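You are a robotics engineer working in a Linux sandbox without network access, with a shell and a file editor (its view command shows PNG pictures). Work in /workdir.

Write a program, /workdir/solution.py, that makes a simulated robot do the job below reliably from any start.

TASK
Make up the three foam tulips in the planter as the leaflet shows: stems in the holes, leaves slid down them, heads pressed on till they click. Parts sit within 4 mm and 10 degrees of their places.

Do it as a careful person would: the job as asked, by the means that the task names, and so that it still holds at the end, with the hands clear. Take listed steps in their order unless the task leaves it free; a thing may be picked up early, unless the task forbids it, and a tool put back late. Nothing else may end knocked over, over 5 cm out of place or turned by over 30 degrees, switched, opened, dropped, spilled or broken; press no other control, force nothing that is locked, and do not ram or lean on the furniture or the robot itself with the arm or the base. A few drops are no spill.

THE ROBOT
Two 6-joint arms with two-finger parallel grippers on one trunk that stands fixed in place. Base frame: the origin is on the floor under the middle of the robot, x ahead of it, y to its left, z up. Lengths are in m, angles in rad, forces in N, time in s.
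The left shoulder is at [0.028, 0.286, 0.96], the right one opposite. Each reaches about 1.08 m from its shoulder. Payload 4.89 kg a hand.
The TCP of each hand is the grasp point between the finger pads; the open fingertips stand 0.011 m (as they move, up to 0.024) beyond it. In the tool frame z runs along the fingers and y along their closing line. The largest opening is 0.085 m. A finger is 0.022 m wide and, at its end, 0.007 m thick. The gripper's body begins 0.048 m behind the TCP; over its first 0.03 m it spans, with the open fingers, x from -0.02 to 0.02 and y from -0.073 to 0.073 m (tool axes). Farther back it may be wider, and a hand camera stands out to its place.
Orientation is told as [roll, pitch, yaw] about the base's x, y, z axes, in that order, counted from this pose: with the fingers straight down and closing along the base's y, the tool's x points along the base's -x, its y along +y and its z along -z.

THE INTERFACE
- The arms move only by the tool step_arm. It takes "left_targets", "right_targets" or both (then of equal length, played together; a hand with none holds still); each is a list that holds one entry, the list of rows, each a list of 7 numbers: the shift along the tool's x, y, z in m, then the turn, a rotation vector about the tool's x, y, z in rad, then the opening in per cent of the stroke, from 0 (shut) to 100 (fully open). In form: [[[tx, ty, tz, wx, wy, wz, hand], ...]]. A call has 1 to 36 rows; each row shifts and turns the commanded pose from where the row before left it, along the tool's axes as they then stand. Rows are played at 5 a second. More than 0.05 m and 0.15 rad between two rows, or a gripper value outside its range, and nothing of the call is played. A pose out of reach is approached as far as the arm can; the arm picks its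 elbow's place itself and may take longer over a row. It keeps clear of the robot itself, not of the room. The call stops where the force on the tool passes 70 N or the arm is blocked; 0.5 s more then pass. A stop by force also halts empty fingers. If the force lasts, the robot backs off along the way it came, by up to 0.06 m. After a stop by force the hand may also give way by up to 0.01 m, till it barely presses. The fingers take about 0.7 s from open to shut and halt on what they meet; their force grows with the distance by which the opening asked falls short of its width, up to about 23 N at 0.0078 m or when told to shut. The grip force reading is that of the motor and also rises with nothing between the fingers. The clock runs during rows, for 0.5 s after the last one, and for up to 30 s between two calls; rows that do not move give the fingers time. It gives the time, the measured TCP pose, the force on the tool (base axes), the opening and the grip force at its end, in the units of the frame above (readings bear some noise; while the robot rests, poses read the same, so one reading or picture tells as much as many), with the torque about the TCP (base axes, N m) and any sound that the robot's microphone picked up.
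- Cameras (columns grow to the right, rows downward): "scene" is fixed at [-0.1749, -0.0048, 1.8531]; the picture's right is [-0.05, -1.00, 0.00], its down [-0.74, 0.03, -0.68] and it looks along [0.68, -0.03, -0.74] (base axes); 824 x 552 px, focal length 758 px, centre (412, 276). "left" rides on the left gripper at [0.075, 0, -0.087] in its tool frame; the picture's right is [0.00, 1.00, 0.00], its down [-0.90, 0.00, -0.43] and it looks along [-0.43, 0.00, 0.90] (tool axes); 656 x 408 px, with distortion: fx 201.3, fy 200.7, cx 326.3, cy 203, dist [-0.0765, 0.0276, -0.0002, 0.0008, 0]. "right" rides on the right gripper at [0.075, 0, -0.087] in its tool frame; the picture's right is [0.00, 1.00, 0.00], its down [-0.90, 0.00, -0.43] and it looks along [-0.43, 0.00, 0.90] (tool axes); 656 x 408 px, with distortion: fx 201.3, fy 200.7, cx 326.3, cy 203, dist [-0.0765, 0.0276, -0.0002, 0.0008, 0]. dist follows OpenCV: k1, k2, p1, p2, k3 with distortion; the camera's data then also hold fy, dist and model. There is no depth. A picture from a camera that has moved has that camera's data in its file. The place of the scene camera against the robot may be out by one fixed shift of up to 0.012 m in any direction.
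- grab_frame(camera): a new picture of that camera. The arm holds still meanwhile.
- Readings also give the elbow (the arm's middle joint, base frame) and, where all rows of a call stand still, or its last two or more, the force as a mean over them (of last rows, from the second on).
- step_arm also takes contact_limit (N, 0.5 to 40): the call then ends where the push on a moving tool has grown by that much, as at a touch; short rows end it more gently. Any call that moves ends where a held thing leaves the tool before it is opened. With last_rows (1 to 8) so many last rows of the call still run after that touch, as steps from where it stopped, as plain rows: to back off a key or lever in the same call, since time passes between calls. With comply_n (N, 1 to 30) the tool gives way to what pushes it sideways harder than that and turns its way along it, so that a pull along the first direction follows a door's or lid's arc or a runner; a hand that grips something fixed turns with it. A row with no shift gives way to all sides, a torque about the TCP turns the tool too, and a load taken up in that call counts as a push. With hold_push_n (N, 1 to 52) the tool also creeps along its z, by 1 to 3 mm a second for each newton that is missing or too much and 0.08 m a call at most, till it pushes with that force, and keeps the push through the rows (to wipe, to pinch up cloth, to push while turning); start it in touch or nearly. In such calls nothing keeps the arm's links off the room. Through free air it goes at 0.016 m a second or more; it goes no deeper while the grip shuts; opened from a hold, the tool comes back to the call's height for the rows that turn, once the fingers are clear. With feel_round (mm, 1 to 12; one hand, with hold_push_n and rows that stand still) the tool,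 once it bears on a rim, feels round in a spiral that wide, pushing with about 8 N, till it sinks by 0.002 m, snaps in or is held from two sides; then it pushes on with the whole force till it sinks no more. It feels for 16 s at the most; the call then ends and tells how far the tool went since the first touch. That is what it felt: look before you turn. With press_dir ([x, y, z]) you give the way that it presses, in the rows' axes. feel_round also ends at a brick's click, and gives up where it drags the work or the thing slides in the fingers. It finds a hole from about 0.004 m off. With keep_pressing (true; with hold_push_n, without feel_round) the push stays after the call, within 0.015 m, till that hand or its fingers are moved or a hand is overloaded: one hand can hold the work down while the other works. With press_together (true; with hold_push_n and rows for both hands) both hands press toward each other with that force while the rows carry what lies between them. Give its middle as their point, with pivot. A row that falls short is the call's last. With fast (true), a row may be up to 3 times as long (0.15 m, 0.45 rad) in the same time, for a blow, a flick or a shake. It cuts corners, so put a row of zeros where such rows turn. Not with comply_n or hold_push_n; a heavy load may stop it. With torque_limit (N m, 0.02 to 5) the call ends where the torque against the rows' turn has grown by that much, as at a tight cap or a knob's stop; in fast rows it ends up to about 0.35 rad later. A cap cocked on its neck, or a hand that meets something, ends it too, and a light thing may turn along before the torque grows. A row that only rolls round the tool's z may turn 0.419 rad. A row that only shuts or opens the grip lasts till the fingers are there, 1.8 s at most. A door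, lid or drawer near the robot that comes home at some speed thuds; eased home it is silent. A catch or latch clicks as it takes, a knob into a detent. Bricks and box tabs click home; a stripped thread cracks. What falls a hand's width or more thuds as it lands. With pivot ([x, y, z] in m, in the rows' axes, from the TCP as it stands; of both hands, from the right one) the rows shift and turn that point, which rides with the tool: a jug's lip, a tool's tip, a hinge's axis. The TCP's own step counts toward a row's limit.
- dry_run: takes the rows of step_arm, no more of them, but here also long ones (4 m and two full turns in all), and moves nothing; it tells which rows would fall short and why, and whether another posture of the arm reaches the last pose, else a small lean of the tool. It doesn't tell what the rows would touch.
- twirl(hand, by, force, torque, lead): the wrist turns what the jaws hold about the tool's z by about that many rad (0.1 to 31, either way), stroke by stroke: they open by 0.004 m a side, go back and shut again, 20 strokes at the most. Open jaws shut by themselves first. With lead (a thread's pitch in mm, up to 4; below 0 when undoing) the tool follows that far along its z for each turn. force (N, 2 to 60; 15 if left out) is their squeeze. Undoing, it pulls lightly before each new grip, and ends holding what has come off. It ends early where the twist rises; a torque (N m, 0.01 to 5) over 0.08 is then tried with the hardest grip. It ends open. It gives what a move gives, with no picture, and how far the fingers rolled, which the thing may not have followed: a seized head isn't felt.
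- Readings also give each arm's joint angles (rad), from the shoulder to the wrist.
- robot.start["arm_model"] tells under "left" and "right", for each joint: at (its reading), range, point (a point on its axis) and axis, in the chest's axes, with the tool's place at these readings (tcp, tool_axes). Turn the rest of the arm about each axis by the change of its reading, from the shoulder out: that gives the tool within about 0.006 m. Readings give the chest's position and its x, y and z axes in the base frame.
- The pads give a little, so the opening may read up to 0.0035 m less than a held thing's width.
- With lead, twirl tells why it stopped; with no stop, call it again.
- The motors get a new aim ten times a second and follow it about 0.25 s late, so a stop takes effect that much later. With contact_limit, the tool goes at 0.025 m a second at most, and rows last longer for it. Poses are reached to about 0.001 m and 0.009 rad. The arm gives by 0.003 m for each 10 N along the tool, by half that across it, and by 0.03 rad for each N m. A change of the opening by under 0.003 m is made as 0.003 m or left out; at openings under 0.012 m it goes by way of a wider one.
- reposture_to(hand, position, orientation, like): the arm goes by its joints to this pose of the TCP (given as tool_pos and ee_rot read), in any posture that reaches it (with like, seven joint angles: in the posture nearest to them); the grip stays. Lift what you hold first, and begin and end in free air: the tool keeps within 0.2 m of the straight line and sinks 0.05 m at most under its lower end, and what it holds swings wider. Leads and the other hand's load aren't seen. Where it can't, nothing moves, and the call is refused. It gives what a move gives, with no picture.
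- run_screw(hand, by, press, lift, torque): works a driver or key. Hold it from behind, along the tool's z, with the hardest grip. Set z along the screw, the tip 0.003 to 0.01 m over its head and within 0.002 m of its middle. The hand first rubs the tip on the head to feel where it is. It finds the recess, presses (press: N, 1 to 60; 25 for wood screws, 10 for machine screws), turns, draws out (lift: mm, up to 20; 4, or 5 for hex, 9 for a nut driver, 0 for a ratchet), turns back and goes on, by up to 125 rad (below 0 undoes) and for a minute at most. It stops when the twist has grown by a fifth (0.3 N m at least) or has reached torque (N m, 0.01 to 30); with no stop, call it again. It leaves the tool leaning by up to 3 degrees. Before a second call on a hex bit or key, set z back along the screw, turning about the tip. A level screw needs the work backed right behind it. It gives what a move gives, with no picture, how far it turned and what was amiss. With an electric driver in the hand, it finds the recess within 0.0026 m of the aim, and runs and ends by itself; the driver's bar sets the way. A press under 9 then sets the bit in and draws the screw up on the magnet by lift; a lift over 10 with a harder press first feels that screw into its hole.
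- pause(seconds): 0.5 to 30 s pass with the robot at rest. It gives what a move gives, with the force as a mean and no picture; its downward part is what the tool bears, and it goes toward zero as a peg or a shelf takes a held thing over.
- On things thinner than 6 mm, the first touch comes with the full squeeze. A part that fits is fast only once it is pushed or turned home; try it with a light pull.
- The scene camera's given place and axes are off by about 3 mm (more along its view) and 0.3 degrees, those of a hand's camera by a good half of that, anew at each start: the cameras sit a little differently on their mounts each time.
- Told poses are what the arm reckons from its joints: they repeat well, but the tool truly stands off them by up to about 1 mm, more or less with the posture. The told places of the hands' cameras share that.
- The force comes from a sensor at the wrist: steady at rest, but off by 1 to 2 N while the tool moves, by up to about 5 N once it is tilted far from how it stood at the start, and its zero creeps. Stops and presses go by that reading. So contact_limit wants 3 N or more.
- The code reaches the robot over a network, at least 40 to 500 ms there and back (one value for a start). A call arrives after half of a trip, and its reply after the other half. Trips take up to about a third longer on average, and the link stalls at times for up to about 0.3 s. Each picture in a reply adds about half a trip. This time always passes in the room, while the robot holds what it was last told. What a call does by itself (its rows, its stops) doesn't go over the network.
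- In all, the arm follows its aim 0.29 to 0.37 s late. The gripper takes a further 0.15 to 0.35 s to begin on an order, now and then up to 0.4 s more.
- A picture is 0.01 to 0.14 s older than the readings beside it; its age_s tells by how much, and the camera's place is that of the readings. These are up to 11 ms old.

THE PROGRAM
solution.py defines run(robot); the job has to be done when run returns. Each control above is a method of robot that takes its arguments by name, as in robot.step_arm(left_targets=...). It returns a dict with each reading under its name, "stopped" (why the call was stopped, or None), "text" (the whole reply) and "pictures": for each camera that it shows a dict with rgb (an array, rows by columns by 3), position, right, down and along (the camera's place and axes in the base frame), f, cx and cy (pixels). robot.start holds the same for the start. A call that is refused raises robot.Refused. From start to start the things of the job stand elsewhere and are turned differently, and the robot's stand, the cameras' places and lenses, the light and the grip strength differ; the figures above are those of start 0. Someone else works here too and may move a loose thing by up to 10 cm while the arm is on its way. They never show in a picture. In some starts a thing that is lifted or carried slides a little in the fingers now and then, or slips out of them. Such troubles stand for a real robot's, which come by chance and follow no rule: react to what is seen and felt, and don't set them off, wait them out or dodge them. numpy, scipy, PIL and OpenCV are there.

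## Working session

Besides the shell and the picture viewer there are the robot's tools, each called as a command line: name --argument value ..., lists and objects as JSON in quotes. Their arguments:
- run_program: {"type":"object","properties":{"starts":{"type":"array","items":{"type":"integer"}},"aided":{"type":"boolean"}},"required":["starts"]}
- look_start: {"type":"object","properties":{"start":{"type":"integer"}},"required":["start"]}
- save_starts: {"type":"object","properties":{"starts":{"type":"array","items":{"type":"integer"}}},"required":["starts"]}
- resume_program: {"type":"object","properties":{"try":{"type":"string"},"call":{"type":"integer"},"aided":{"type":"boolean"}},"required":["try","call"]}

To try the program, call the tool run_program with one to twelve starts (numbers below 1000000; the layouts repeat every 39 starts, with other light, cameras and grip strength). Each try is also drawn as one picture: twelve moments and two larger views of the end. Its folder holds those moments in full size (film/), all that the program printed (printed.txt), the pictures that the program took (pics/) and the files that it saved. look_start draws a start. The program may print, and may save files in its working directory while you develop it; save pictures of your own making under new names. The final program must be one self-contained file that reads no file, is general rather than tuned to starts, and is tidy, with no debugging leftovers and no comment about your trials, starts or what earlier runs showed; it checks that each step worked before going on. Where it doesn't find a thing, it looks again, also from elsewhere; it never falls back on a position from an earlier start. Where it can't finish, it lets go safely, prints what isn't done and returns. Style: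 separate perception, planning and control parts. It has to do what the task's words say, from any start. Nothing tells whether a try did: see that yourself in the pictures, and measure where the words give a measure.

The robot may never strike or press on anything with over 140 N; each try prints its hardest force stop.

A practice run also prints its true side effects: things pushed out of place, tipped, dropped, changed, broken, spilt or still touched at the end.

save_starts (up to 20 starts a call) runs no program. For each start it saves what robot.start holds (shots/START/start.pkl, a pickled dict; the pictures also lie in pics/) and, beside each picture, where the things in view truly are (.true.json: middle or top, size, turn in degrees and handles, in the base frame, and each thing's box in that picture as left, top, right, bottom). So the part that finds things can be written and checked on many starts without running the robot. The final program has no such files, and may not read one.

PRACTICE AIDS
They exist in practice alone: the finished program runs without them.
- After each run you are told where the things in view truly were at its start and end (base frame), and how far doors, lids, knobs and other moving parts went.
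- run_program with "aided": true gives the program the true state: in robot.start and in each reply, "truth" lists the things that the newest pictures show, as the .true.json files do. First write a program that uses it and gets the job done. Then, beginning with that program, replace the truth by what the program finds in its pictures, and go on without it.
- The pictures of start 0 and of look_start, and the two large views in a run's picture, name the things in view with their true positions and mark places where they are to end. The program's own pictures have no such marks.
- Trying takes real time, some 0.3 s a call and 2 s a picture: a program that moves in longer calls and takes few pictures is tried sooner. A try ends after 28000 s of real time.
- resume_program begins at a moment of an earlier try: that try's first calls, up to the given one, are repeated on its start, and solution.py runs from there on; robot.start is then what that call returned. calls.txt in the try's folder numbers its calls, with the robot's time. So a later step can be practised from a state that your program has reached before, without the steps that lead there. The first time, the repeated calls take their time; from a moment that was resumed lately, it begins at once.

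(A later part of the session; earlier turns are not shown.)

```bash
cd /workdir; cat src/4_planning.py
```

```text
# =============================================================================
# Planning
# =============================================================================

ROOMY = 20 * MM          # clearances are not measured beyond this
STANDOFF = 70 * MM       # how far before a grasp the hand stops for a last look
HOVER = 25 * MM          # how far over its socket a part is lined up
SLIP = 20 * MM           # how far a load may have slid down unnoticed
EYE = np.array([75, 0, -87]) * MM
PINCH_POINT = np.array([25, 0, 67]) * MM    # where a blade is pinched to turn a leaf
PINCH_GAP, PINCH_OPENING = 15 * MM, 36 * MM
PINCH_PLAY = 3.5 * DEG   # by how much a pinched leaf lags behind the fingers
TRUNK = Shape([('robot', box((-170, 180), (-560, 560), (0, 810))), ('robot', box((-140, -40), (-40, 40), (0, 1900)))])

# For each kind of part: the heights over its foot at which it may be held for fitting, and its width there.
GRIPS = {'stem': ((116 * MM, 100 * MM), 6 * MM), 'leaf': ((25 * MM, 31 * MM, 14 * MM), 19 * MM),
         **dict.fromkeys(HEADS, ((35 * MM,), 34.5 * MM))}


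def opening_for(width):
    """The opening with which the fingers come to a thing of this width and leave it."""
    return np.clip(width + 12 * MM, 24 * MM, STROKE)


def squeeze_for(name, width):
    """The opening to ask for so as to hold a part firmly. The heads are soft and give a good deal."""
    squeeze = width - (13 * MM if name in HEADS else 6.5 * MM)
    return squeeze * (squeeze > 5 * MM)


@dataclass
class Grasp:
    cost: float
    part: Thing
    tool: np.ndarray
    width: float

    @property
    def standoff(self):
        return self.tool @ rise(-STANDOFF)

    @property
    def load(self):
        place = inv(self.tool) @ self.part.place
        if self.part.name != 'leaf':    # The y of a round part is counted along the fingers' closing line.
            place = place @ spin(np.arctan2(-place[1, 0], place[1, 1]))
        return Load(self.part.name, self.part.shape, place, self.width, -self.tool[2, :3], place)


@dataclass(eq=False)
class Load(Thing):
    """A part in the fingers. Its poses, and where down was at the last look, are counted in the tool frame."""
    width: float
    down: np.ndarray
    expected: np.ndarray    # where to look for it next
    sure: bool = True
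    failures: int = 0

    @property
    def release(self):
        """The opening that lets it go. A leaf held high up or across its blades would catch on a finger."""
        tips = inv(self.place) @ rise(fingertip(self.width))
        catches = self.name == 'leaf' and (tips[2, 3] > 19 * MM or abs(tips[0, 1]) > 0.5 or self.failures)
        return max(opening_for(self.width), 70 * MM if catches else 0)


class Bench:
    """Where everything is believed to be."""

    def __init__(self, table, leaflet, planter):
        self.table = Thing('table', TABLE, table)
        self.leaflet = Thing('leaflet', LEAFLET, leaflet)
        self.planter = Thing('planter', PLANTER, planter)
        self.holders, self.loose = [], []
        self.fitted = {}
        self.misses = []    # the tool poses of grasps that have failed
        self.surveyed = False

    def things(self, but=()):
        known = [self.leaflet, self.planter, *self.holders, *self.loose, *self.fitted.values()]
        return [thing for thing in known if thing not in but]

    def move_planter(self, place):
        for part in self.fitted.values():
            part.place = place @ inv(self.planter.place) @ part.place
        self.planter.place = place

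    def inside(self, points):
        """How far points lie within the table's edge."""
        return (np.array(TABLE_SIZE) / 2 - np.abs(apply(inv(self.table.place), points)[..., :2])).min(-1)

    def on_table(self, points):
        return self.inside(points) > 0

    def room_at(self, points, but=()):
        """About how far points lie from the nearest thing, or from the rim along the table's edge."""
        gaps = [thing.shape.distance(apply(inv(thing.place), points)) for thing in self.things(but)]
        return np.min([self.inside(points) - 15 * MM, *gaps], axis=0)

    def wanted(self, name):
        """The holes that still lack a part of this kind."""
        return [hole for kind, hole in STEPS if kind == name and (name, hole) not in self.fitted]

    def open_holes(self, name):
        return [hole for hole in self.wanted(name) if name == 'stem' or ('stem', hole) in self.fitted]

    def seat(self, name, hole):
        """Where a part belongs."""
        mouth = hole_pose(self.planter.place, hole)
        if name == 'leaf':
            return mouth @ spin(LEAF_TURN)
        return mouth @ rise(-HOLE_DEPTHS[hole] + (0 if name == 'stem' else STEM_LENGTH - HEAD_SOCKET))

    def error(self, part, hole):
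        """How far the middle of a fitted part is from where it belongs, and by how much it is turned."""
        seat = Thing(part.name, part.shape, self.seat(part.name, hole))
        return norm(part.middle - seat.middle), wrap(heading(part.place) - heading(seat.place), np.pi)

    def socket(self, name, hole):
        """The pose at which a part's foot enters, and how far in it is to be brought."""
        if name == 'stem':
            return hole_pose(self.planter.place, hole), HOLE_DEPTHS[hole]
        tip = origin(self.fitted['stem', hole].place @ rise(STEM_LENGTH))
        return at(tip, self.seat(name, hole)), 28 * MM if name == 'leaf' else HEAD_SOCKET


class ArmModel:
    """One arm's joints and links."""

    def __init__(self, start, side):
        model = start['arm_model'][side]
        chest, tool = pose(start['chest position']), pose(model['tcp'])
        chest[:3, :3], tool[:3, :3] = np.transpose(start['chest axes']), np.transpose(model['tool_axes'])
        self.used = norm(model['axis']) > 0.5
        self.rest, self.limits = np.array(model['at'])[self.used], np.array(model['range'])[self.used]
        self.points = apply(chest, np.array(model['point'])[self.used])
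        self.axes = (np.array(model['axis']) @ chest[:3, :3].T)[self.used]
        self.axes /= norm(self.axes)[:, None]
        self.tool = chest @ tool
        base, shoulder, elbow, wrist, knuckle, flange = self.points
        centre = flange + self.axes[5] * ((knuckle - flange) @ self.axes[5])
        links = [(0, base - 0.12 * Z, base, 2, 0.08), (1, shoulder, elbow + shoulder - base, 6, 0.075),
                 (2, elbow, wrist, 6, 0.062), (3, wrist, knuckle, 3, 0.062), (4, knuckle, centre, 2, 0.066)]
        self.ball_links = np.concatenate([[link] * count for link, _, _, count, _ in links])
        self.ball_points = np.concatenate([np.linspace(a, b, count) for _, a, b, count, _ in links])
        self.ball_radii = np.concatenate([[radius] * count for _, _, _, count, radius in links])
        self.parked = np.array([-np.sign(base[1]) * 100 * DEG, -0.25, 0.9, 0.65, np.pi / 2, 0])

    def motions(self, joints):
        moves = pose(self.points, self.axes * (joints - self.rest)[..., None]) @ pose(-self.points)
        for j in range(1, 6):
            moves[:, j] = moves[:, j - 1] @ moves[:, j]
        return moves

    def tools(self, joints):
        return self.motions(joints)[:, 5] @ self.tool

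    def balls(self, joints):
        """The middles of the balls that stand for the links."""
        moves = self.motions(joints)[:, self.ball_links]
        return np.einsum('nbij,bj->nbi', moves[..., :3, :3], self.ball_points) + origin(moves)

    def solve(self, tools, joints=None):
        """Joint angles for tool poses, elbow up, and the strain of each posture (inf if out of reach)."""
        fresh = joints is None
        if fresh:
            out = origin(tools) - 0.24 * axis(tools) - self.points[0]
            joints = np.tile([0, 0.3, 1.5, 1.8, np.pi / 2, 0], (len(tools), 1))
            joints[:, 0] = np.arctan2(out[:, 1], out[:, 0])
            twist = inv(self.tools(joints)) @ tools
            joints[:, 5] = np.arctan2(twist[:, 1, 0] - twist[:, 0, 1], twist[:, 0, 0] + twist[:, 1, 1])
        for _ in range(18 if fresh else 10):
            moves = self.motions(joints)
            now = moves[:, 5] @ self.tool
            axes = np.einsum('njab,jb->nja', moves[..., :3, :3], self.axes)
            points = np.einsum('njab,jb->nja', moves[..., :3, :3], self.points) + origin(moves)
            error = np.hstack([origin(tools) - origin(now), 0.3 * turn_of(tools @ inv(now))])
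            slopes = np.concatenate([np.cross(axes, origin(now)[:, None] - points), 0.3 * axes], 2)
            damped = slopes @ slopes.transpose(0, 2, 1) + 3e-4 * np.eye(6)
            step = np.linalg.solve(damped, slopes @ error[..., None])[..., 0]
            joints = joints + step / np.maximum(1, 2 * np.abs(step).max(1, keepdims=True))
            joints[:, 2] = joints[:, 2].clip(0.2)
        if fresh:
            joints[:, 5] = wrap(joints[:, 5])
        slack = np.minimum(joints - self.limits[:, 0], self.limits[:, 1] - joints).min(1)
        strain = 3 * (ramp(joints[:, 2], 0.8, 0.25) + ramp(np.sin(joints[:, 4]), 0.6, 0.25) + ramp(slack, 0.35, 0.05))
        reached = (norm(error) < 1 * MM) & (slack > 0.04) & (np.sin(joints[:, 4]) > 0.2)
        return joints, np.where(reached, strain, np.inf)


class Planner:
    """Finds poses and routes for one arm that keep clear of the bench, the wall and the rest of the robot."""

    def __init__(self, arm, other, bench):
        self.arm, self.other, self.bench, self.model = arm, other, bench, arm.model

    def clearance(self, tools, joints, gap, close=(), gone=(), load=None):
        """The room that is left about the hand, the arm and the load at each pose.

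        The hand is meant to come near to the things in `close`, and those in `gone` will not be there.
        """
        bench, hand, radii = self.bench, gripper(gap), self.model.ball_radii
        corners, balls = apply(tools, np.vstack(hand.corners)), self.model.balls(joints)
        floor = TABLE_TOP - 8 * MM if bench.surveyed else TABLE_TOP + 0.16
        room = [corners[..., 2].min(1) - floor, (balls[:, 8:, 2] - radii[8:]).min(1) - TABLE_TOP - 20 * MM]
        for direction, bound in ((1, TABLE_SIZE[1] / 2 - 35 * MM), (0, TABLE_SIZE[0] / 2 + 0.1)):
            along = bench.table.place[:3, direction]
            wall = bound + along @ origin(bench.table.place)
            room += [wall - (corners @ along).max(1), wall - (balls @ along + radii).max(1)]
        room.append(TRUNK.distance(corners.reshape(-1, 3)).reshape(len(tools), -1).min(1) - 10 * MM)
        room.append((TRUNK.distance(balls[:, 8:].reshape(-1, 3)).reshape(len(tools), -1) - radii[8:]).min(1))

        others = np.vstack([self.other.model.balls(self.other.joints[None])[0],
                            apply(self.other.tool, np.outer([-0.03, -0.12], Z))])
        other_radii = np.append(radii, [0.085, 0.105]) + 20 * MM
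        room.append((norm(balls[:, :, None] - others) - radii[:, None] - other_radii).min((1, 2)))

        things = [*bench.things([*close, *gone]), *close]
        clouds = [thing.cloud for thing in things]
        points, counts = np.vstack(clouds), [len(cloud) for cloud in clouds]
        margins = np.repeat([6 * MM * (thing is bench.leaflet) for thing in things], counts)
        scales = np.repeat([4 if thing in close else 1 for thing in things] + [1], counts + [len(others) + 12])
        tree = cKDTree(points)
        room.append((tree.query(balls, distance_upper_bound=0.15)[0] - radii).min(1) - 10 * MM)
        if load is not None:
            carried = apply(tools @ load.place, load.shape.cloud[::3])
            carried = np.hstack([carried, carried - SLIP * Z])
            room += [tree.query(carried, distance_upper_bound=2 * ROOMY)[0].min(1) - 5 * MM,
                     carried[..., 2].min(1) - floor]
        room = np.minimum(np.min(room, axis=0), ROOMY)

        bounds = np.vstack(hand.corners)
        low, high = bounds.min(0) - ROOMY, bounds.max(0) + ROOMY
        for i in np.flatnonzero(room > 0):
            local = apply(inv(tools[i]), np.vstack([points, others, balls[i, :12]]))
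            size = np.concatenate([margins, other_radii, radii[:12]])
            near = ((local > low - size[:, None]) & (local < high + size[:, None])).all(1)
            if near.any():
                room[i] = min(room[i], ((hand.distance(local[near]) - size[near]) * scales[near]).min())
        return room

    def rate(self, tools, stages, close=(), gone=(), load=None):
        """The cost of working at each tool pose. A stage is (shift in the base frame, way back along the tool, gap)."""
        joints, cost = self.model.solve(tools)
        cost += 0.15 * np.abs(joints - self.arm.joints)[:, 5]
        room = np.full(len(tools), ROOMY)
        for shift, back, gap in stages:
            live = np.flatnonzero(np.isfinite(cost) & (room > 0))
            if len(live):
                moved = pose(shift) @ tools[live] @ rise(-back)
                there, strain = self.model.solve(moved, joints[live])
                cost[live] += np.where(np.isfinite(strain), 0, np.inf)
                room[live] = np.minimum(room[live], self.clearance(moved, there, gap, close, gone, load))
        return np.where(room > 0, cost + 12 * ramp(room, 11 * MM, 0) ** 2, np.inf)

    def rate_grasps(self, part, tools, width):
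        """The cost of coming to a part at each tool pose, and of lifting it."""
        opening = opening_for(width)
        stages = ([(0 * Z, back * MM, opening) for back in (0, 15, 35, 70)]
                  + [(up * MM * Z, 0, opening) for up in (25, 60)])
        cost = self.rate(tools, stages, [part])
        for tool in self.bench.misses:
            change = inv(tool) @ tools
            cost += 5 * ((norm(origin(change)) < 15 * MM) & (norm(turn_of(change)) < 25 * DEG))
        return cost

    def grasps(self, part):
        """The grasps in which a part can go on to be fitted, grouped by how it then sits in the hand."""
        (heights, width), lying = GRIPS[part.name], is_lying(part.place)
        frame = part.place
        if part.name == 'leaf':
            turns = np.array([0, 180, 90, 270, 75, 105, 255, 285][:8 if lying else 2]) * DEG
        else:
            turns = np.arange(0, 360, 15) * DEG
            frame = frame @ spin(np.arctan2(-frame[2, 1], -frame[2, 0]) if lying else 0)
        slants = np.array([40, 50, 60, 70, 80] if lying else [0, 15, 30, 45, 55]) * DEG
        turn, slant, height = every(turns, slants, heights)
        inset = np.where(slant > 35 * DEG, 9 * MM, 17 * MM)
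        tips = frame @ rise(height) @ spin(turn) @ lean(-slant) @ DOWN @ rise(inset)
        tips = off_floor(tips, opening_for(width), part)

        spine = apply(inv(tips) @ frame @ rise(height), np.outer(np.arange(-20, 20) * MM, Z))
        bite = (on_pads(spine) > 0).sum(1) * MM
        keep = (bite > 5.5 * MM) & (tilt(tips @ DOWN) < 58 * DEG) & (np.abs(tips[:, 2, 1]) < 0.35)
        if part.name == 'leaf':
            keep &= (height < 20 * MM) == (slant > 35 * DEG)
        tools, groups = tips @ rise(-fingertip(squeeze_for(part.name, width))), {}
        cost = (slant / (20 * DEG) + 2 * ramp(bite, 16 * MM, 6 * MM) + 5 * np.abs(tools[:, 2, 1])
                + 0.3 * (height != heights[0]) + np.where(keep, 0, np.inf))
        if keep.any():
            cost[keep] += self.rate_grasps(part, tools[keep], width)
        for i in np.argsort(cost)[:np.isfinite(cost).sum()]:
            groups.setdefault((slant[i], height[i], round(turn[i] / DEG) % 180 * (part.name == 'leaf')),
                              Grasp(cost[i], part, tools[i], width))
        return list(groups.values())

    def holds(self, part):
        """Grasps at any spot and any way round, which do for carrying a part to another place."""
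        cloud = part.cloud
        spine = np.outer([0.5, 1, 1.35, 1.5, 1.65], part.shape.middle)
        spots = apply(part.place, np.vstack([spine, max(probes(part.shape).values(), key=len)[:12]]))
        turn, slant, spot = every(range(0, 360, 15), (0, 20, 40), range(len(spots)))
        tips = pose(spots[spot]) @ spin(heading(part.place) + turn * DEG) @ lean(-slant * DEG) @ DOWN @ rise(12 * MM)
        tips = off_floor(tips, 0, part)
        centres, widths, cost = np.transpose([clasp(local) for local in apply(inv(tips), cloud)])
        tips = tips @ pose(np.outer(centres, Y))
        lever = norm((origin(tips @ rise(-12 * MM)) - part.middle)[:, :2])
        cost += 3 + 3 * is_lying(part.place) + slant / 20 + lever / (8 * MM)
        tools, classes = tips @ rise(-fingertip(squeeze_for(part.name, widths))), np.ceil(widths / (4 * MM)) * 4 * MM
        for width in np.unique(classes[np.isfinite(cost)]):
            chosen = np.isfinite(cost) & (classes == width)
            cost[chosen] += self.rate_grasps(part, tools[chosen], width)
        return [Grasp(cost[i], part, tools[i], widths[i]) for i in np.flatnonzero(np.isfinite(cost))]

    def nudge(self, part):
        """A way to push a lying part into the open with the shut fingertips, as (tool pose, shift), or None."""
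        cloud, best = part.cloud, (np.inf, None)
        turn, slant, aside = every(np.arange(0, 360, 90) * DEG, (0, 20 * DEG), (0, -6 * MM, 6 * MM))
        for course in spin(heading(part.place @ lean(-np.pi / 2)) + np.arange(0, 360, 30) * DEG):
            way = np.outer(np.arange(0, 0.11, 0.01), course[:3, 0])
            room = np.array([self.bench.room_at(cloud + shift, [part]) for shift in way])
            free = np.cumprod(room.min(1) > min(room[0].min(), 6 * MM) - 1 * MM)
            worth = room.clip(max=60 * MM).mean(1) - 0.05 * norm(way)
            gains = (worth - worth[0]) * free
            if gains.max() > 3 * MM:
                tips = at([*part.middle[:2], TABLE_TOP], course) @ pose(np.outer(aside, Y)) @ spin(turn)
                tools = rise(1 * MM) @ off_floor(tips @ lean(-slant) @ DOWN, 0, part) @ rise(-fingertip(0))
                for _ in range(25):
                    touching = [gripper(0).distance(points).min() < 4 * MM for points in apply(inv(tools), cloud)]
                    tools = pose(-0.4 * np.outer(touching, way[1])) @ tools
                shift = way[gains.argmax()] + way[1] / 2
                stages = [(share * shift, back, 0) for share in (0, 0.5, 1) for back in (0, 35 * MM)]
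                lever = norm(origin(tools @ rise(fingertip(0))) - part.middle) + 3 * np.abs(aside)
                cost = slant / (20 * DEG) + (lever - 3 * gains.max()) / (15 * MM)
                cost += self.rate(tools, stages, gone=[part])
                best = min(best, (cost.min(), (tools[cost.argmin()], shift)), key=first)
        return best[1]

    def placing(self, load, gone=()):
        """The best hole for a load and the best turn about it, as (cost, hole, turn)."""
        best = (np.inf, None, None)
        turns = np.arange(0, 360, 180 if load.name == 'leaf' else 15) * DEG
        for hole in self.bench.open_holes(load.name):
            socket, depth = self.bench.socket(load.name, hole)
            stages = ([(0 * Z, back * MM, load.release) for back in (0, 20, 50)]
                      + [(up * Z, 0, load.width) for up in (depth, depth + HOVER)])
            close = [self.bench.fitted['stem', hole]] if load.name != 'stem' else []
            cost = self.rate(socket @ rise(-depth) @ spin(turns) @ inv(load.place), stages, close, gone)
            if cost.min() < best[0] - 0.5:
                best = (cost.min(), hole, turns[cost.argmin()])
        return best

    def plan(self, part):
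        """The best grasp for bringing a part to its place, as (cost, grasp); the cost is inf if there is none."""
        best = (np.inf, None)
        for grasp in self.grasps(part):
            if grasp.cost < best[0] - 0.5:
                cost = grasp.cost + self.placing(grasp.load, [part])[0]
                if cost < best[0] and self.can_come_to(grasp):
                    best = (cost, grasp)
        return best

    def can_come_to(self, grasp):
        return self.route(grasp.standoff, gap=opening_for(grasp.width)) is not None

    def crowding(self, clouds):
        """The cost of leaving each cloud of points on the table: it should be free, inward and near the planter."""
        bench = self.bench
        room = cKDTree(np.vstack([thing.cloud for thing in bench.things()])[:, :2]).query(clouds[..., :2])[0].min(1)
        edge = bench.inside(clouds).min(1)
        away = norm(clouds.mean(1) - origin(bench.planter.place))
        cost = 8 * ramp(room, 0.09, 0.01) + 3 * ramp(edge, 0.13, 0.04) + 4 * away
        return np.where(np.minimum(room, edge) > 20 * MM, cost, np.inf)

    def resting_places(self, load):
        """Ways to leave the load on the table, best first, as (tool pose, pose in which the part comes to rest).

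        A stem is laid down, or leant over so that it falls the right way. Other parts are rather stood up.
        """
        spots = apply(self.bench.table.place, box(np.arange(-0.4, 0.41, 0.02), np.arange(-0.15, 0.14, 0.02), [0]))
        chosen, hanging = [], self.arm.tool @ load.place
        for spot in spots[np.argsort(self.crowding(spots[:, None]))]:
            if len(chosen) < 10 and all(norm(spot - other) > 0.05 for other in chosen):
                chosen.append(spot)
        if load.name == 'stem':
            ways = [(lean(side * 90 * DEG), -side * short * DEG, short / 8) for side in (1, -1) for short in (0, 35)]
        else:
            ways = [(np.eye(4), 0, 0)] + [(at(0 * Z, hanging), 0, 6)] * bool(is_lying(hanging))
        stages = [(0 * Z, back * MM, load.release) for back in (0, 30, 70)] + [(60 * MM * Z, 0, load.width)]
        found = []
        for (attitude, short, extra), spot in itertools.product(ways, chosen):
            rests = spin(np.arange(0, 360, 20) * DEG) @ attitude @ pose(-load.shape.middle)
            rests = pose(spot) @ rise(-apply(rests[0], load.shape.cloud)[:, 2].min()) @ rests
            tools = rests @ lean(short) @ inv(load.place)
            slant = tilt(tools[0] @ DOWN)
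            if slant < 85 * DEG:
                # A lying part is best taken up again if its top points toward the robot.
                costs = 3 * axis(rests) @ self.bench.table.place[:3, 1]
                costs += self.crowding(apply(rests, load.shape.cloud[::5])) + self.rate(tools, stages)
                best = costs.argmin()
                found.append((costs[best] + extra + 8 * ramp(slant, 45 * DEG, 80 * DEG), tools[best], rests[best]))
        return [(tool, rest) for cost, tool, rest in sorted(found, key=first) if np.isfinite(cost)]

    def pinch(self, leaf, turn):
        """A tool pose whose fingers, as they close round a blade of a fitted leaf, turn the leaf by `turn`."""
        side, slant, flip = every((0, 180), (0, 15, 30, 45), (0, 180)) * DEG
        tools = (leaf.place @ spin(turn + side) @ pose(PINCH_POINT) @ lean(slant) @ spin(flip) @ DOWN
                 @ rise(3 * MM - fingertip(PINCH_GAP)))
        stages = [(0 * Z, back * MM, gap) for back in (0, 20, 50) for gap in (PINCH_GAP, PINCH_OPENING)]
        cost = self.rate(tools, stages, gone=[leaf]) + slant / (30 * DEG)
        return tools[cost.argmin()] if np.isfinite(cost.min()) else None

    def thumb(self, head):
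        """A tool pose whose shut fingertips stand on a fitted head."""
        top = origin(head.place @ rise(HEAD_HEIGHT))
        tools = pose(top) @ spin(np.arange(0, 360, 15) * DEG) @ DOWN @ rise(-fingertip(0))
        cost = self.rate(tools, [(up * MM * Z, 0, 0) for up in (-4, 50)], gone=[head])
        return tools[cost.argmin()] if np.isfinite(cost.min()) else None

    def finger_room(self, opening):
        """The nearest pose back along the tool at which the empty fingers meet nothing on their way to an opening."""
        tools = self.arm.tool @ rise(-np.arange(0, 0.13, 0.02))
        cost = self.rate(tools, [(0 * Z, 0, gap) for gap in np.linspace(self.arm.gap, opening, 5)])
        return tools[np.isfinite(cost).argmax()]

    def viewpoints(self, target, distance, toward, facing=None):
        """Tool poses whose camera looks at `target` about in the direction `toward`, best first."""
        turn, slant, far = every(np.arange(0, 360, 15) * DEG, np.arange(-15, 50, 10) * DEG, (1, 1.25))
        sight = np.array([-0.25, 0, 0.968])
        tools = pose(target) @ spin(turn) @ lean(-slant) @ DOWN @ pose(-EYE - np.outer(distance * far, sight))
        cost = np.arccos((tools[:, :3, :3] @ sight @ toward / norm(toward)).clip(-1, 1)) / (8 * DEG) + 6 * (far - 1)
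        if facing is not None:
            cost += np.abs(wrap(turn - facing)) / (25 * DEG)
        cost += self.rate(tools, [(0 * Z, 0, self.arm.gap), (0 * Z, -20 * MM, self.arm.gap)], load=self.arm.load)
        return [tools[i] for i in np.argsort(cost)[:5] if np.isfinite(cost[i])]

    def route(self, goal, joints=None, gap=None):
        """Legs of tool poses that lead to `goal`: up, across and down. None if there is no way."""
        start, now, load, gap = self.arm.tool, self.arm.joints, self.arm.load, gap or self.arm.gap
        last = self.model.solve(goal[None])[0][0] if joints is None else joints
        ends = np.array([start, goal])
        need = min(12 * MM, self.clearance(ends, np.array([now, last]), gap, load=load).min() - 2 * MM)
        levels = TABLE_TOP + np.array([0, 15, 19, 23, 27, 31, 35, 40, 48]) / 100
        inward = (self.model.points[0] - origin(ends)) * (1, 1, 0)
        for wide, level, straight in itertools.product(dict.fromkeys([12 * MM, need]), levels, (True, False)):
            lifts = (level - ends[:, 2, 3]).clip(0)
            raised = rise(lifts) @ ends
            too_far = ~np.isfinite(self.model.solve(raised, np.array([now, last]))[1])
            raised = pose(0.6 * inward * (lifts * too_far)[:, None]) @ raised
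            (begin, end), strain = self.model.solve(raised, np.array([now, last]))
            if not np.isfinite(strain[lifts > 0]).all():
                continue
            count = int(max(norm(origin(raised[1]) - origin(raised[0])) / 0.02, np.abs(end - begin).max() / 0.07)) + 2
            seeds = np.linspace(begin, end, count)
            across = self.model.tools(seeds)
            if straight:
                across = at(np.linspace(*origin(raised), count), across)
            across[[0, -1]] = raised
            up, down = between(start, raised[0], 8), between(raised[1], goal, 8)
            path = np.concatenate([up, across, down])
            seeds = np.concatenate([np.linspace(now, begin, 8), seeds, np.linspace(end, last, 8)])
            found, strain = self.model.solve(path, seeds)
            if np.isfinite(strain[9:-9]).all() and np.abs(np.diff(found, axis=0)).max() < 0.3:
                room = self.clearance(path, found, gap, load=load)
                if room.min() > need and room[8:-8].min() > wide:
                    return [up, across, down]
        return None


def on_pads(points):
    """How far within the outline of the pads points lie, counted from the middle of the fingertips."""
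    return np.minimum(11 * MM - np.abs(points[..., 0]), PAD_LENGTH / 2 - np.abs(points[..., 2] + PAD_LENGTH / 2))


def clasp(points):
    """How the fingers would close on a part's points, as (middle, width, cost).

    The two contacts should face each other and lie well within the pads, or the part spins out.
    """
    held, wider = points[on_pads(points) > 2 * MM], points[on_pads(points) > -2 * MM]
    if len(held) > 10:
        low, high = held[:, 1].min(), held[:, 1].max()
        near, far = held[held[:, 1] < low + 1.2 * MM], held[held[:, 1] > high - 1.2 * MM]
        skew = norm(near[:, None, ::2] - far[:, ::2]).min() / (high - low + 1 * MM)
        if skew < 0.25 and np.ptp(wider[:, 1]) < min(high - low + 2 * MM, STROKE - 10 * MM):
            within = min(on_pads(near).max(), on_pads(far).max())
            return (low + high) / 2, high - low, 15 * skew + 6 * ramp(within, 7 * MM, 2 * MM)
    return 0, 0, np.inf


def off_floor(tips, opening, part):
    """Raises poses of the middle of the fingertips till the fingers are clear of what a part rests on."""
    lowest = part.cloud[:, 2].min()
    floor = lowest if is_lying(part.place) and lowest > TABLE_TOP + 6 * MM else TABLE_TOP
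    corners = box((-11 * MM, 11 * MM), np.array([-1, 1]) * (opening / 2 + 7 * MM), [0])
    return rise((floor + 1 * MM - apply(tips, corners)[..., 2].min(1)).clip(0)) @ tips
```

run_program --starts '[170]'

```text
start 170: the program ran to its end; ended at 1030 s after 411 calls; force stops 0; side effects: none; picture: runs/028_start170/film.png
truly, at the start (base frame, m): tulip planter middle [0.712, -0.104, 0.749], turned -45.0 degrees; tulip stem middle [0.792, -0.351, 0.796], turned -38.0 degrees; tulip stem middle [0.83, -0.302, 0.796], turned -38.0 degrees; tulip stem middle [0.869, -0.254, 0.796], turned -38.0 degrees; tulip leaf sleeve middle [0.362, 0.123, 0.729], turned -141.0 degrees; tulip leaf sleeve middle [0.544, 0.221, 0.757], turned 90.0 degrees; tulip leaf sleeve middle [0.436, 0.134, 0.767], turned 126.0 degrees; tulip head middle [0.591, -0.092, 0.75], turned 156.0 degrees; tulip head middle [0.747, -0.272, 0.75], turned 163.0 degrees; tulip head middle [0.677, -0.197, 0.75], turned 47.0 degrees; leaflet middle [0.805, 0.028, 0.853], turned -45.0 degrees; flower board middle [0.545, -0.013, 0.73], turned -45.0 degrees; leaf board middle [0.428, 0.083, 0.733], turned -38.0 degrees; stem rack middle [0.829, -0.302, 0.736], turned -38.0 degrees
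truly, at the end (base frame, m): tulip planter middle [0.712, -0.104, 0.749], turned -45.0 degrees; tulip stem middle [0.675, -0.069, 0.798], turned 5.0 degrees; tulip stem middle [0.711, -0.104, 0.818], turned -18.0 degrees; tulip stem middle [0.746, -0.139, 0.798], turned -27.0 degrees; tulip leaf sleeve middle [0.676, -0.069, 0.813], turned 24.0 degrees; tulip leaf sleeve middle [0.711, -0.104, 0.813], turned -156.0 degrees; tulip leaf sleeve middle [0.747, -0.139, 0.813], turned -159.0 degrees; tulip head middle [0.674, -0.069, 0.884], turned 149.0 degrees; tulip head middle [0.711, -0.104, 0.904], turned 129.0 degrees; tulip head middle [0.745, -0.138, 0.884], turned 49.0 degrees
Setback: a move was stopped in row 6 (right hand): the held thing left the tool
Setback: the leaf part is not in the hand
The three tulips are made up.
```

```bash
cd /workdir; cat src/1_geometry.py src/2_kit.py src/5_control.py
```

```text
"""Make up three foam tulips in their planter, as the leaflet shows.

The parts of this file, in order: geometry, the kit and the hand, perception,
planning, control, and the job that ties them together. Poses are 4x4 matrices
in the base frame and may be stacked; lengths are in m and angles in rad.
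"""
import contextlib
import functools
import itertools
import operator
from dataclasses import dataclass

import cv2
import numpy as np
from scipy.optimize import least_squares
from scipy.spatial import ConvexHull, cKDTree
from scipy.spatial.transform import Rotation

# =============================================================================
# Geometry
# =============================================================================

MM = 0.001
DEG = np.pi / 180
Y, Z = np.eye(3)[1:]
inv = np.linalg.inv
norm = functools.partial(np.linalg.norm, axis=-1)
first = operator.itemgetter(0)


def pose(position=(0, 0, 0), turn=(0, 0, 0)):
    """The pose with this position and rotation vector."""
    position, turn = np.broadcast_arrays(np.asarray(position, float), np.asarray(turn, float))
    stack = position.shape[:-1]
    out = np.zeros(stack + (4, 4))
    out[..., :3, :3] = Rotation.from_rotvec(turn.reshape(-1, 3).copy()).as_matrix().reshape(stack + (3, 3))
    out[..., :3, 3] = position
    out[..., 3, 3] = 1
    return out


def rise(height):
    return pose(np.multiply.outer(height, Z))


def spin(angle):
    return pose(turn=np.multiply.outer(angle, Z))


def lean(angle):
    return pose(turn=np.multiply.outer(angle, Y))


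def origin(place):
    return place[..., :3, 3]


def axis(place):
    return place[..., :3, 2]


def heading(place):
    return np.arctan2(place[..., 1, 0], place[..., 0, 0])


def tilt(place):
    return np.arccos(np.clip(place[..., 2, 2], -1, 1))


def is_lying(place):
    return tilt(place) > 25 * DEG


def turn_of(place):
    """The rotation vector of a pose."""
    vectors = Rotation.from_matrix(place[..., :3, :3].reshape(-1, 3, 3)).as_rotvec()
    return vectors.reshape(place.shape[:-2] + (3,))


def at(position, place):
    """A pose turned like `place` that stands at `position`."""
    return pose(position - origin(place)) @ place


def apply(place, points):
    return points @ np.swapaxes(place[..., :3, :3], -1, -2) + place[..., None, :3, 3]


def wrap(angle, period=2 * np.pi):
    return (angle + period / 2) % period - period / 2


def ramp(value, low, high):
    """0 at `low`, rising evenly to 1 at `high`."""
    return np.clip((value - low) / (high - low), 0, 1)


def between(start, end, count):
    """`count` poses on the straight way from `start` to `end`, the last one being `end`."""
    share = np.arange(1, count + 1)[:, None] / count
    step = inv(start) @ end
    return start @ pose(share * origin(step), share * turn_of(step))


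def paced(path, step, turn, eased=False):
    """Poses along a path, its first left out, at most `step` and `turn` apart. Eased, they crowd at both ends."""
    moves = inv(path[:-1]) @ path[1:]
    times = np.append(0, np.cumsum(np.maximum(norm(origin(moves)) / step, norm(turn_of(moves)) / turn) + 1e-9))
    marks = np.linspace(0, 1, int(times[-1] * (1.5 if eased else 1)) + 2)[1:]
    marks = times[-1] * (marks ** 2 * (3 - 2 * marks) if eased else marks)
    index = np.searchsorted(times, marks).clip(1, len(moves)) - 1
    share = ((marks - times[index]) / np.diff(times)[index])[:, None]
    return path[index] @ pose(share * origin(moves[index]), share * turn_of(moves[index]))


class Shape:
    """A rigid body made of convex pieces, each given as (colour, corner points in mm)."""

    def __init__(self, pieces, spacing=5 * MM):
        self.colours = np.array([colour for colour, _ in pieces])
        self.corners = [np.asarray(corners, float) * MM for _, corners in pieces]
        self.hulls = [ConvexHull(corners) for corners in self.corners]
        faces = [np.unique(hull.equations.round(5), axis=0) for hull in self.hulls]
        self.faces = np.vstack(faces)
        self.first_face = np.cumsum([0] + [len(f) for f in faces[:-1]])
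        self.spacing = spacing
        points = np.vstack(self.corners)
        self.middle = (points.min(0) + points.max(0)) / 2
        self.radius = norm(points - self.middle).max()

    def cloud(self):
        """Points spread over the surface."""
        points = []
        for hull in self.hulls:
            for triangle in hull.points[hull.simplices]:
                steps = int(1.5 * norm(triangle - np.roll(triangle, 1, 0)).max() / self.spacing) + 1
                i, j = np.triu_indices(steps + 1)
                points.append(np.column_stack([i, j - i, steps - j]) / steps @ triangle)
        points = np.vstack(points)
        points = points[np.argsort(-norm(points - self.middle))]
        return points[np.unique(np.round(points / self.spacing), axis=0, return_index=True)[1]]

    def distance(self, points):
        """How far points lie outside the body at least (negative inside)."""
        heights = self.faces[:, :3] @ points.T + self.faces[:, 3:]
        return np.min([part.max(0) for part in np.split(heights, self.first_face[1:])], axis=0)

    def hits(self, start, rays):
        """At what multiple of each ray it enters each piece (inf where it misses)."""
        slope = rays @ self.faces[:, :3].T
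        crossing = -(self.faces[:, :3] @ start + self.faces[:, 3]) / np.where(slope == 0, 1e-12, slope)
        enter = np.maximum.reduceat(np.where(slope < 0, crossing, 0), self.first_face, axis=1)
        leave = np.minimum.reduceat(np.where(slope < 0, np.inf, crossing), self.first_face, axis=1)
        return np.where(enter < leave, enter, np.inf)


def every(*choices):
    """All combinations of the choices, as one row of values for each."""
    return np.array(list(itertools.product(*choices))).T


def box(xs, ys, zs):
    return every(xs, ys, zs).T.astype(float)


def lathe(profile, centre=(0, 0), sides=16):
    """The corners of a round body with the profile [(radius, height), ...]."""
    angles = np.arange(sides) * 2 * np.pi / sides
    return np.array([(centre[0] + r * np.cos(a), centre[1] + r * np.sin(a), z) for r, z in profile for a in angles])


def rounded_box(length, width, corner, zs):
    return np.vstack([lathe([(corner, z) for z in zs], (sx * (length / 2 - corner), sy * (width / 2 - corner)))
                      for sx in (-1, 1) for sy in (-1, 1)])


def prism(outline_yz, half_width):
    return np.array([(x, y, z) for x in (-half_width, half_width) for y, z in outline_yz], float)


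@dataclass(eq=False)
class Thing:
    name: str
    shape: Shape
    place: np.ndarray

    @property
    def middle(self):
        return apply(self.place, self.shape.middle[None])[0]

    @property
    def cloud(self):
        return apply(self.place, self.shape.cloud)


# =============================================================================
# The kit and the hand. A thing's frame stands at the middle of its foot, z up.
# =============================================================================

TABLE_TOP = 0.72
TABLE_SIZE = (0.94, 0.44)
RACK_HEIGHT = 32 * MM
SOIL_HEIGHT = 56 * MM
HOLE_SPACING = 50 * MM
HOLE_DEPTHS = (48 * MM, 28 * MM, 48 * MM)
HEAD_SWAYS = (4 * MM, 7.5 * MM, 4 * MM)    # how far the play in each hole lets the top of a tulip lean
STEM_LENGTH = 140 * MM
HEAD_HEIGHT = 59 * MM
HEAD_SOCKET = 14 * MM

BLADE = np.array([  # rows of one edge, the midrib and the other edge, from the root to the tip
    [(7.4, 0.5, 12.6), (8.0, 0, 12.6), (7.2, -0.5, 12.6)],
    [(6.5, 5.4, 22.2), (8.8, 0, 21.8), (5.7, -5.0, 22.3)],
    [(6.9, 8.0, 32.0), (10.6, 0, 31.1), (6.6, -7.8, 32.1)],
    [(8.4, 9.4, 42.0), (13.3, 0, 40.3), (9.1, -9.6, 41.7)],
    [(11.3, 9.7, 52.1), (17.0, 0, 49.6), (13.3, -10.4, 51.2)],
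    [(14.8, 9.1, 60.0), (20.5, 0, 57.0), (17.6, -10.2, 58.5)],
    [(19.5, 7.5, 67.5), (24.7, 0, 64.4), (22.6, -8.9, 65.6)],
    [(24.2, 5.2, 72.6), (28.2, 0, 69.9), (26.8, -6.5, 70.8)],
    [(30.5, 0.4, 74.7), (31.1, 0, 74.3), (30.7, -0.5, 74.6)]])
BLOOM = [(6.5, 13), (10.1, 15.5), (14.7, 20.5), (17.1, 27), (17.3, 35), (16.5, 44), (14, 53), (11, 58.5)]

PARTS = {
    'stem': Shape([('green', lathe([(2.4, 0), (3, 1), (3, 126)])),
                   ('pale', lathe([(3, 126), (3, 135.5), (2.3, 138.5), (0.9, 140)]))], 4 * MM),
    'leaf': Shape([('green', lathe([(6.9, 0), (6.9, 25.5)]))]
                  + [('green', BLADE[i:i + 2].reshape(-1, 3) * (side, side, 1))
                     for side in (1, -1) for i in range(len(BLADE) - 1)], 4 * MM),
    **{colour: Shape([('green', lathe([(6.2, 0), (6.2, 14)])), (colour, lathe(BLOOM))])
       for colour in ('pink', 'yellow', 'white')}}
HEADS = ('pink', 'yellow', 'white')
# The ways in which each part comes to lie, as (tilt, turn about its own axis); the first is the flattest.
LYING = {'stem': [(90 * DEG, 0)], 'leaf': [(87 * DEG, 90 * DEG), (70 * DEG, 0)],
         **dict.fromkeys(HEADS, [(97 * DEG, 0)])}


def squashed(shape, direction, width):
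    """A soft shape as it looks when it is squeezed to `width` along a direction."""
    give = max(0, 1 - width / np.ptp(np.vstack(shape.corners) @ direction))
    return Shape([(colour, (corners - give * np.outer((corners - shape.middle) @ direction, direction)) / MM)
                  for colour, corners in zip(shape.colours, shape.corners)])


TABLE = Shape([('table', box((-470, 470), (-220, 220), (-20, 0)))])
PLANTER = Shape([('cream', rounded_box(164, 74, 6, (0, 56)))], 7 * MM)
SOIL = Shape([('soil', rounded_box(155, 65, 4, (56.5, 57)))])
RACK = Shape([('wood', box((-84, 84), (-28, 28), (0, 32)))], 7 * MM)
BOARD = Shape([('wood', box((-84, 84), (-35, 35), (0, 10)))]
              + [('wood', box((x - 3, x + 3), (-3, 3), (10, 26))) for x in (-56, 0, 56)], 7 * MM)
LEAFLET = Shape([('cream', prism([(0, 0), (153, 265), (193, 0)], 210))], 12 * MM)

# What the leaflet shows. The planter's x runs from left to right as seen from its printed side,
# its holes are counted that way, and turns are counted from it.
STEPS = [(name, hole) for name in ('stem', 'leaf') for hole in (0, 2, 1)] + [('pink', 0), ('white', 2), ('yellow', 1)]
LEAF_TURN = 64 * DEG

STROKE = 85 * MM
PAD_LENGTH = 37.5 * MM
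DOWN = lean(np.pi)


def fingertip(gap):
    """How far the fingertips stand beyond the TCP at this opening."""
    swing = np.arcsin(gap / (2 * 57.5 * MM) - np.sin(5.7 * DEG))
    return 11 * MM + 57.5 * MM * (np.cos(swing) - np.cos(39.8 * DEG))


def gripper(gap):
    """The hand's shape in the tool frame at this opening."""
    return _gripper(round(gap / MM))


@functools.cache
def _gripper(gap):
    inner, tip = gap / 2, fingertip(gap * MM) / MM
    finger = [prism([(inner, tip), (inner + 7, tip), (inner + 9, tip - 38), (inner, tip - 38)], 11),
              prism([(inner + 7, tip - 17), (inner + 13, tip - 22), (inner + 32, tip - 48), (inner + 30, tip - 56),
                     (inner + 4, tip - 50), (inner + 4, tip - 38)], 13.5),
              prism([(inner + 4, tip - 41), (inner + 12, tip - 37), (inner + 20, tip - 44), (21, -81), (7, -75)], 19.5),
              prism([(inner + 32, tip - 47), (inner + 19, tip - 52), (30, -88), (62 + inner * 0.27, -63 - inner * 0.4),
                     (58, -58 - inner * 0.8)], 13.5)]
    body = [prism([(-13, -70), (13, -70), (38, -80), (38, -100), (-38, -100), (-38, -80)], 30),
            prism([(-14, -50), (14, -50), (20, -75), (-20, -75)], 18),
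            lathe([(44, -100), (44, -250)], sides=8),
            box((-64, -30), (-24, 24), (-145, -88))]
    camera = [box((40, 80), (-8, 8), (-128, -102)), box((62, 102), (-15, 15), (-120, -82))]
    return Shape([('hand', piece * (1, side, 1)) for piece in finger for side in (1, -1)]
                 + [('hand', piece) for piece in body + camera], 12 * MM)


# =============================================================================
# Control
# =============================================================================

TOUCH = 3.5        # N
FIRM_GRIP = 6      # N


class Setback(Exception):
    """Something did not go as planned."""


class Arm:
    """One arm with its gripper and its camera."""

    def __init__(self, robot, side):
        self.robot, self.side = robot, side
        self.model, self.camera = ArmModel(robot.start, side), Camera()
        self.opening, self.load = STROKE, None
        self.calibrated = False
        self.clicks = 0
        self.read(robot.start)

    def read(self, reply):
        turn = Rotation.from_euler('xyz', reply[f'{self.side}_ee_rot']).as_rotvec()
        self.tool = pose(reply[f'{self.side}_tool_pos'], turn) @ DOWN
        self.joints = np.array(reply[f'{self.side}_joint angles'])[self.model.used]
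        self.gap, self.squeeze = reply[f'{self.side}_finger_gap'], reply[f'{self.side}_grip_force']
        self.clicks += any(word in str(reply.get('heard')) for word in ('snap', 'click'))

    @property
    def held(self):
        """The load, in the base frame."""
        return Thing(self.load.name, self.load.shape, self.tool @ self.load.place)

    def command(self, poses, openings, **options):
        """Leads the tool through poses, one a row. Returns why it was stopped, or None."""
        steps = inv(np.concatenate([[self.tool], poses[:-1]])) @ poses
        rows = np.column_stack([origin(steps), turn_of(steps), np.broadcast_to(100 * openings / STROKE, len(steps))])
        try:
            reply = self.robot.step_arm(**{f'{self.side}_targets': [rows.tolist()]}, **options)
        except self.robot.Refused as refusal:
            raise Setback(f'a move was refused: {refusal}') from refusal
        self.read(reply)
        log_move(self, poses[-1], reply, len(poses), options) #DEBUG
        return reply['stopped']

    def play(self, poses, **options):
        """Moves through any number of poses. Returns whether a touch, if asked for, stopped it."""
        for begin in range(0, len(poses), 36):
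            stopped = self.command(poses[begin:begin + 36], self.opening, **options)
            if stopped and not (options and 'force' in stopped):
                raise Setback(f'a move was {stopped.split(";")[0]}')
            if stopped:
                return True
        return False

    def follow(self, legs, step=45 * MM):
        """Moves through free air along legs of poses, slowing at the corners, and gently with a load."""
        rows, here = [], self.tool
        step, turn = (20 * MM, 0.09) if self.load else (step, 0.135)
        for leg in legs:
            rows.append(paced(np.concatenate([[here], leg]), step, turn, eased=True))
            here = leg[-1]
        for path in (np.concatenate([*rows, [here]]), None):
            self.play(between(self.tool, here, 3) if path is None else path)
            miss = norm(origin(self.tool) - origin(here))
            if miss < 4 * MM:
                return
            if miss > 25 * MM:
                break
        raise Setback(f'the {self.side} arm fell short of its goal')

    def move(self, goal):
        self.follow([goal[None]], 25 * MM)

    def line_up(self, goal, tip=0 * Z):
        """Makes small moves till the point `tip` of the tool frame is just where `goal` has it."""
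        for _ in range(3):
            if norm((apply(self.tool, tip[None]) - apply(goal, tip[None]))[0] * (1, 1, 0.5)) > 0.6 * MM:
                self.move(goal)

    def feel(self, goal, limit=TOUCH, step=2 * MM):
        """Moves slowly toward a pose till the push has grown by `limit`. Returns whether it was stopped."""
        return self.play(paced(np.array([self.tool, goal]), step, 0.03), contact_limit=limit)

    def grip(self, opening, gently=False):
        """Sets the fingers, if need be in small steps so that they do not knock a light thing over."""
        if opening != self.opening:
            count = max(int(abs(opening - self.opening) / (4 * MM)), 1) if gently else 1
            openings = np.append(np.linspace(self.opening, opening, count + 1)[1:], opening)
            self.opening = opening
            if self.command(np.array([self.tool] * len(openings)), openings):
                self.command(np.array([self.tool] * 2), opening)

    def hold(self):
        """Tightens a slack grip. Returns whether there is something between the fingers."""
        for _ in range(2):
            if self.squeeze < FIRM_GRIP:
                self.grip(self.opening - 4 * MM if self.opening > 16 * MM else 0)
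        return self.gap > 2 * MM and self.squeeze > 1

    def release(self, opening):
        """Lets go and draws the fingers back."""
        self.load = None
        self.grip(opening)
        self.move(self.tool @ rise(-60 * MM))

    def retake(self, load):
        """Shuts the fingers, and holds a load again if it has clung to one of them."""
        self.grip(squeeze_for(load.name, load.width))
        if self.hold():
            self.load, load.failures = load, load.failures + 1

    def take_picture(self):
        return self.robot.grab_frame(camera=self.side)['pictures'][self.side]

    def view(self, picture, *loads):
        return View(picture, self.camera, [Thing('hand', gripper(self.gap), self.tool), *loads])
```

```bash
cd /workdir; sed -n 284,328p src/6_job.py; sed -n 286,342p src/3_perception.py; cat dev/ed.py dev/rec.py
```

```text
        if not arm.hold():
            arm.load = None
            raise Setback(f'the {load.name} part is not in the hand')

    def set_down(self):
        """Puts the load on a free part of the table, if possible where it can be taken up well."""
        arm, load, planner = self.arm, self.arm.load, self.planner
        ways = planner.resting_places(load)
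        ways[:8] = sorted(ways[:8], key=lambda way: max(planner.plan(Thing(load.name, load.shape, way[1]))[0], CRAMPED))
        for tool, _ in ways:
            legs = planner.route(rise(50 * MM) @ tool)
            if legs:
                arm.follow(legs)
                if not arm.feel(rise(8 * MM) @ tool, step=4 * MM):
                    arm.feel(rise(-8 * MM) @ tool, step=1.5 * MM)
                log('SET DOWN', arm.held, origin(arm.tool)[2] - origin(tool)[2]) #DEBUG
                self.bench.loose.append(arm.held)
                self.pending = None
                arm.release(load.release)
                if load.name == 'leaf':
                    arm.retake(load)
                return
        raise Setback(f'there is nowhere to put the {load.name} part')

    def nudge(self, part):
        """Pushes a lying part over the table to where there is more room about it. Returns whether it could."""
        arm, way = self.arm, self.planner.nudge(part)
        if way is None or self.planner.route(way[0] @ rise(-STANDOFF), gap=1 * MM) is None:
            return False
        log('DRAG', part, way[1] / MM, tilt(way[0] @ DOWN) / DEG) #DEBUG
        tool = self.come_to(part, way[0], 0)
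        arm.feel(tool, step=4 * MM)
        log('  DRAG touch', (origin(arm.tool) - origin(tool)) / MM) #DEBUG
        arm.feel(pose(way[1]) @ arm.tool, 5, 3 * MM)
        arm.move(arm.tool @ rise(-STANDOFF))
        return True

    def make_room(self, parts, limit):
        """Moves one of these cramped parts to a free place, or else a part near them. Returns whether it did."""
        def distance(part):
            return min(norm(part.middle - cramped.middle) for cramped in parts)

        near = sorted((part for part in self.bench.loose if part not in parts and distance(part) < 0.12), key=distance)
        for group in (parts, *([part] for part in near)):
            grasps = [grasp for part in group if part.name != 'stem' or is_lying(part.place)
        for view in views:
            points, normals, colours = outline(view, shape, now, others)
            if len(points) < 6:
                continue
            pixels = view.project(points)
            miss, sure = find_edges(view, pixels, normals, colours, int(np.ceil(slack)))
            moves = [np.broadcast_to(a, points.shape) for a in frame[:3, :3].T]
            moves += [np.cross(a, points - origin(frame)) for a in frame[:3, :3].T]
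            slopes = np.column_stack([((view.project(points + 1e-5 * move) - pixels) * normals).sum(1) * 1e5
                                      for move in moves]) * freedom
            blur = np.hypot(0.5, 0.4 * MM * view.focal[0] / norm(points - origin(view.place)))
            weight = sure ** 2 / (1 + (miss / (blur * slack / 2)) ** 2) / blur ** 2 * min(0.6, 40 / len(points))
            # An outline that is too wide or too narrow all round says nothing of the pose.
            evenly = weight / (weight.sum() + 4)
            matrix += (slopes.T * weight) @ (slopes - evenly @ slopes)
            vector += (slopes.T * weight) @ (miss - evenly @ miss)
            found += (ramp(sure, 0.1, 0.35) * ramp(np.abs(miss) / blur, 2.5, 1.5)).sum()
            total += len(points)
        change += np.linalg.solve(matrix, vector) * freedom
    return frame @ pose(change[:3], change[3:]) @ inv(frame) @ place, found / (total + 8)


# --- The planter ---------------------------------------------------------------------------------

def hole_pose(planter, hole):
    """The mouth of a hole, counted from 0 to 2."""
    return planter @ pose([(hole - 1) * HOLE_SPACING, 0, SOIL_HEIGHT])


def find_hole(view, mouth, others):
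    """The middle of the dark spot of an empty hole near the pose `mouth`, or None."""
    grid = Grid(mouth @ rise(-2 * MM), 12 * MM, 0.3 * MM)
    pixels = view.project(grid.points)
    if sample(view.clear, pixels).min() < 0.5 or view.hides(origin(mouth @ rise(4 * MM))[None], others)[0]:
        return None
    green = sample(view.rgb[..., 1], pixels)
    dark = 1 - green / max(np.median(green), 1)
    smooth = cv2.GaussianBlur(dark, (0, 0), 5)
    _, depth, _, cell = cv2.minMaxLoc(smooth)
    spot = grid.points[cell[::-1]]
    for _ in range(3):
        weight = ramp(dark, 0.4 * depth, 0.8 * depth) * (norm(grid.points - spot) < 5.5 * MM)
        spot = np.tensordot(weight, grid.points, 2) / weight.sum() if weight.any() else spot
    radius = np.sqrt(weight.sum() / np.pi) * grid.cell
    return spot if depth > 0.3 and 2 * MM < radius < 5 * MM and norm(spot - origin(mouth)) < 9 * MM else None


def fit_planter(views, planter, others):
    return fit(SOIL, planter, views, [8 * MM, 8 * MM, 1e-5, 1e-5, 1e-5, 0.1], others=others)


def calibrate(views, planter, marks):
    """Finds how a hand's camera sits from marks on the planter, and returns the planter's pose.

    `marks` holds (view, point in the planter's frame, pixel where it shows).
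    """
    camera = views[0].camera
def sub(f,*pairs):
    import glob
    f=glob.glob('/workdir/src/%s_*.py'%f)[0] if isinstance(f,int) else f; s=open(f).read()
    for a,b in zip(pairs[::2],pairs[1::2]):
        assert s.count(a)==1,(s.count(a),a); s=s.replace(a,b)
    open(f,'w').write(s)
def cut(f,a,b,new):
    import glob
    f=glob.glob('/workdir/src/%s_*.py'%f)[0] if isinstance(f,int) else f; s=open(f).read()
    i=s.index(a); j=s.index(b,i+1) if b else len(s); open(f,'w').write(s[:i]+new+s[j:])
from lib import *
SH={'table':TABLE,'leaflet':LEAFLET,'planter':PLANTER,'rack':RACK,'board':BOARD,**PARTS}
class FakeArm:
    def __init__(s,st,side):
        s.model=ArmModel(st,side); s.tool=tool_of(st,side); s.joints=np.array(st[side+'_joint angles'])[s.model.used]; s.gap=.085; s.side=side; s.load=None
    def goto(s,T,q=None):
        s.tool=T; s.joints=s.model.solve(T[None])[0][0] if q is None else q
class Rec:
    def __init__(s,d):
        d=glob.glob('/workdir/runs/'+d)[0]; s.r=pickle.load(open(d+'/rec.pkl','rb')); s.pics=s.r['pics']; s.start=s.r['start']; s.cams={c:Camera() for c in('scene','left','right')}
    def view(s,i,own=True):
        p=s.pics[i]; p['rgb']=cv2.imdecode(p['png'],1); c=p['side']; cam=s.cams[c]
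        if own and c!='scene':
            q=[q for q in s.pics if q['side']==c][-1]
            if 'seat' in q: cam.seat=q['seat']; cam.cast=q['cast']
        hand=[] if c=='scene' else [Thing('hand',gripper(p.get('gap',.085)),p['tool'] if 'tool' in p else tool_of(s.start,c))]
        v=View(p,cam,hand); v.p=p; return v
    def bench(s,i):
        p=s.pics[i]; T=[Thing(n,SH[n],P) for n,P in p['things']]; B=Bench(T[0].place,T[1].place,T[2].place); k=len(p['fitted'])
        rest=T[3:len(T)-k]; B.holders=[t for t in rest if t.name in('rack','board')]; B.loose=[t for t in rest if t.name in PARTS]
        B.fitted=dict(zip(p['fitted'],T[len(T)-k:])); B.surveyed=True; return B
    def planner(s,i):
        p=s.pics[i]; w=p['side']; o='left' if w=='right' else 'right'; A={k:FakeArm(s.start,k) for k in(w,o)}
        q=A[o].model.parked; A[o].goto(A[o].model.tools(q[None])[0],q); A[w].goto(p['tool']); A[w].gap=p['gap']
        return Planner(A[w],A[o],s.bench(i))
def why(P,tool,gap,close=()):
    q,st=P.model.solve(tool[None]); hand=gripper(gap); out={'strain':round(float(st[0]),1),'all':round(float(P.clearance(tool[None],q,gap,close)[0])*1e3,1)}
    out['floor']=round((apply(tool,np.vstack(hand.corners))[:,2].min()-TABLE_TOP)*1e3,1)
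    balls=P.model.balls(q)[0]
    for t in P.bench.things():
        pts=apply(inv(tool),t.cloud); d=hand.distance(pts); b=(cKDTree(t.cloud).query(balls)[0]-P.model.ball_radii).min()
        if d.min()<.012: out[t.name+'@']=(round(d.min()*1e3,1),np.round(pts[d.argmin()]*1e3).tolist())
        if b<.025: out[t.name+'_arm']=round(b*1e3)
    out['trunk']=round(float((TRUNK.distance(balls[8:])-P.model.ball_radii[8:]).min())*1e3)
    return {k:(float(v) if isinstance(v,np.floating) else v) for k,v in out.items()}
```

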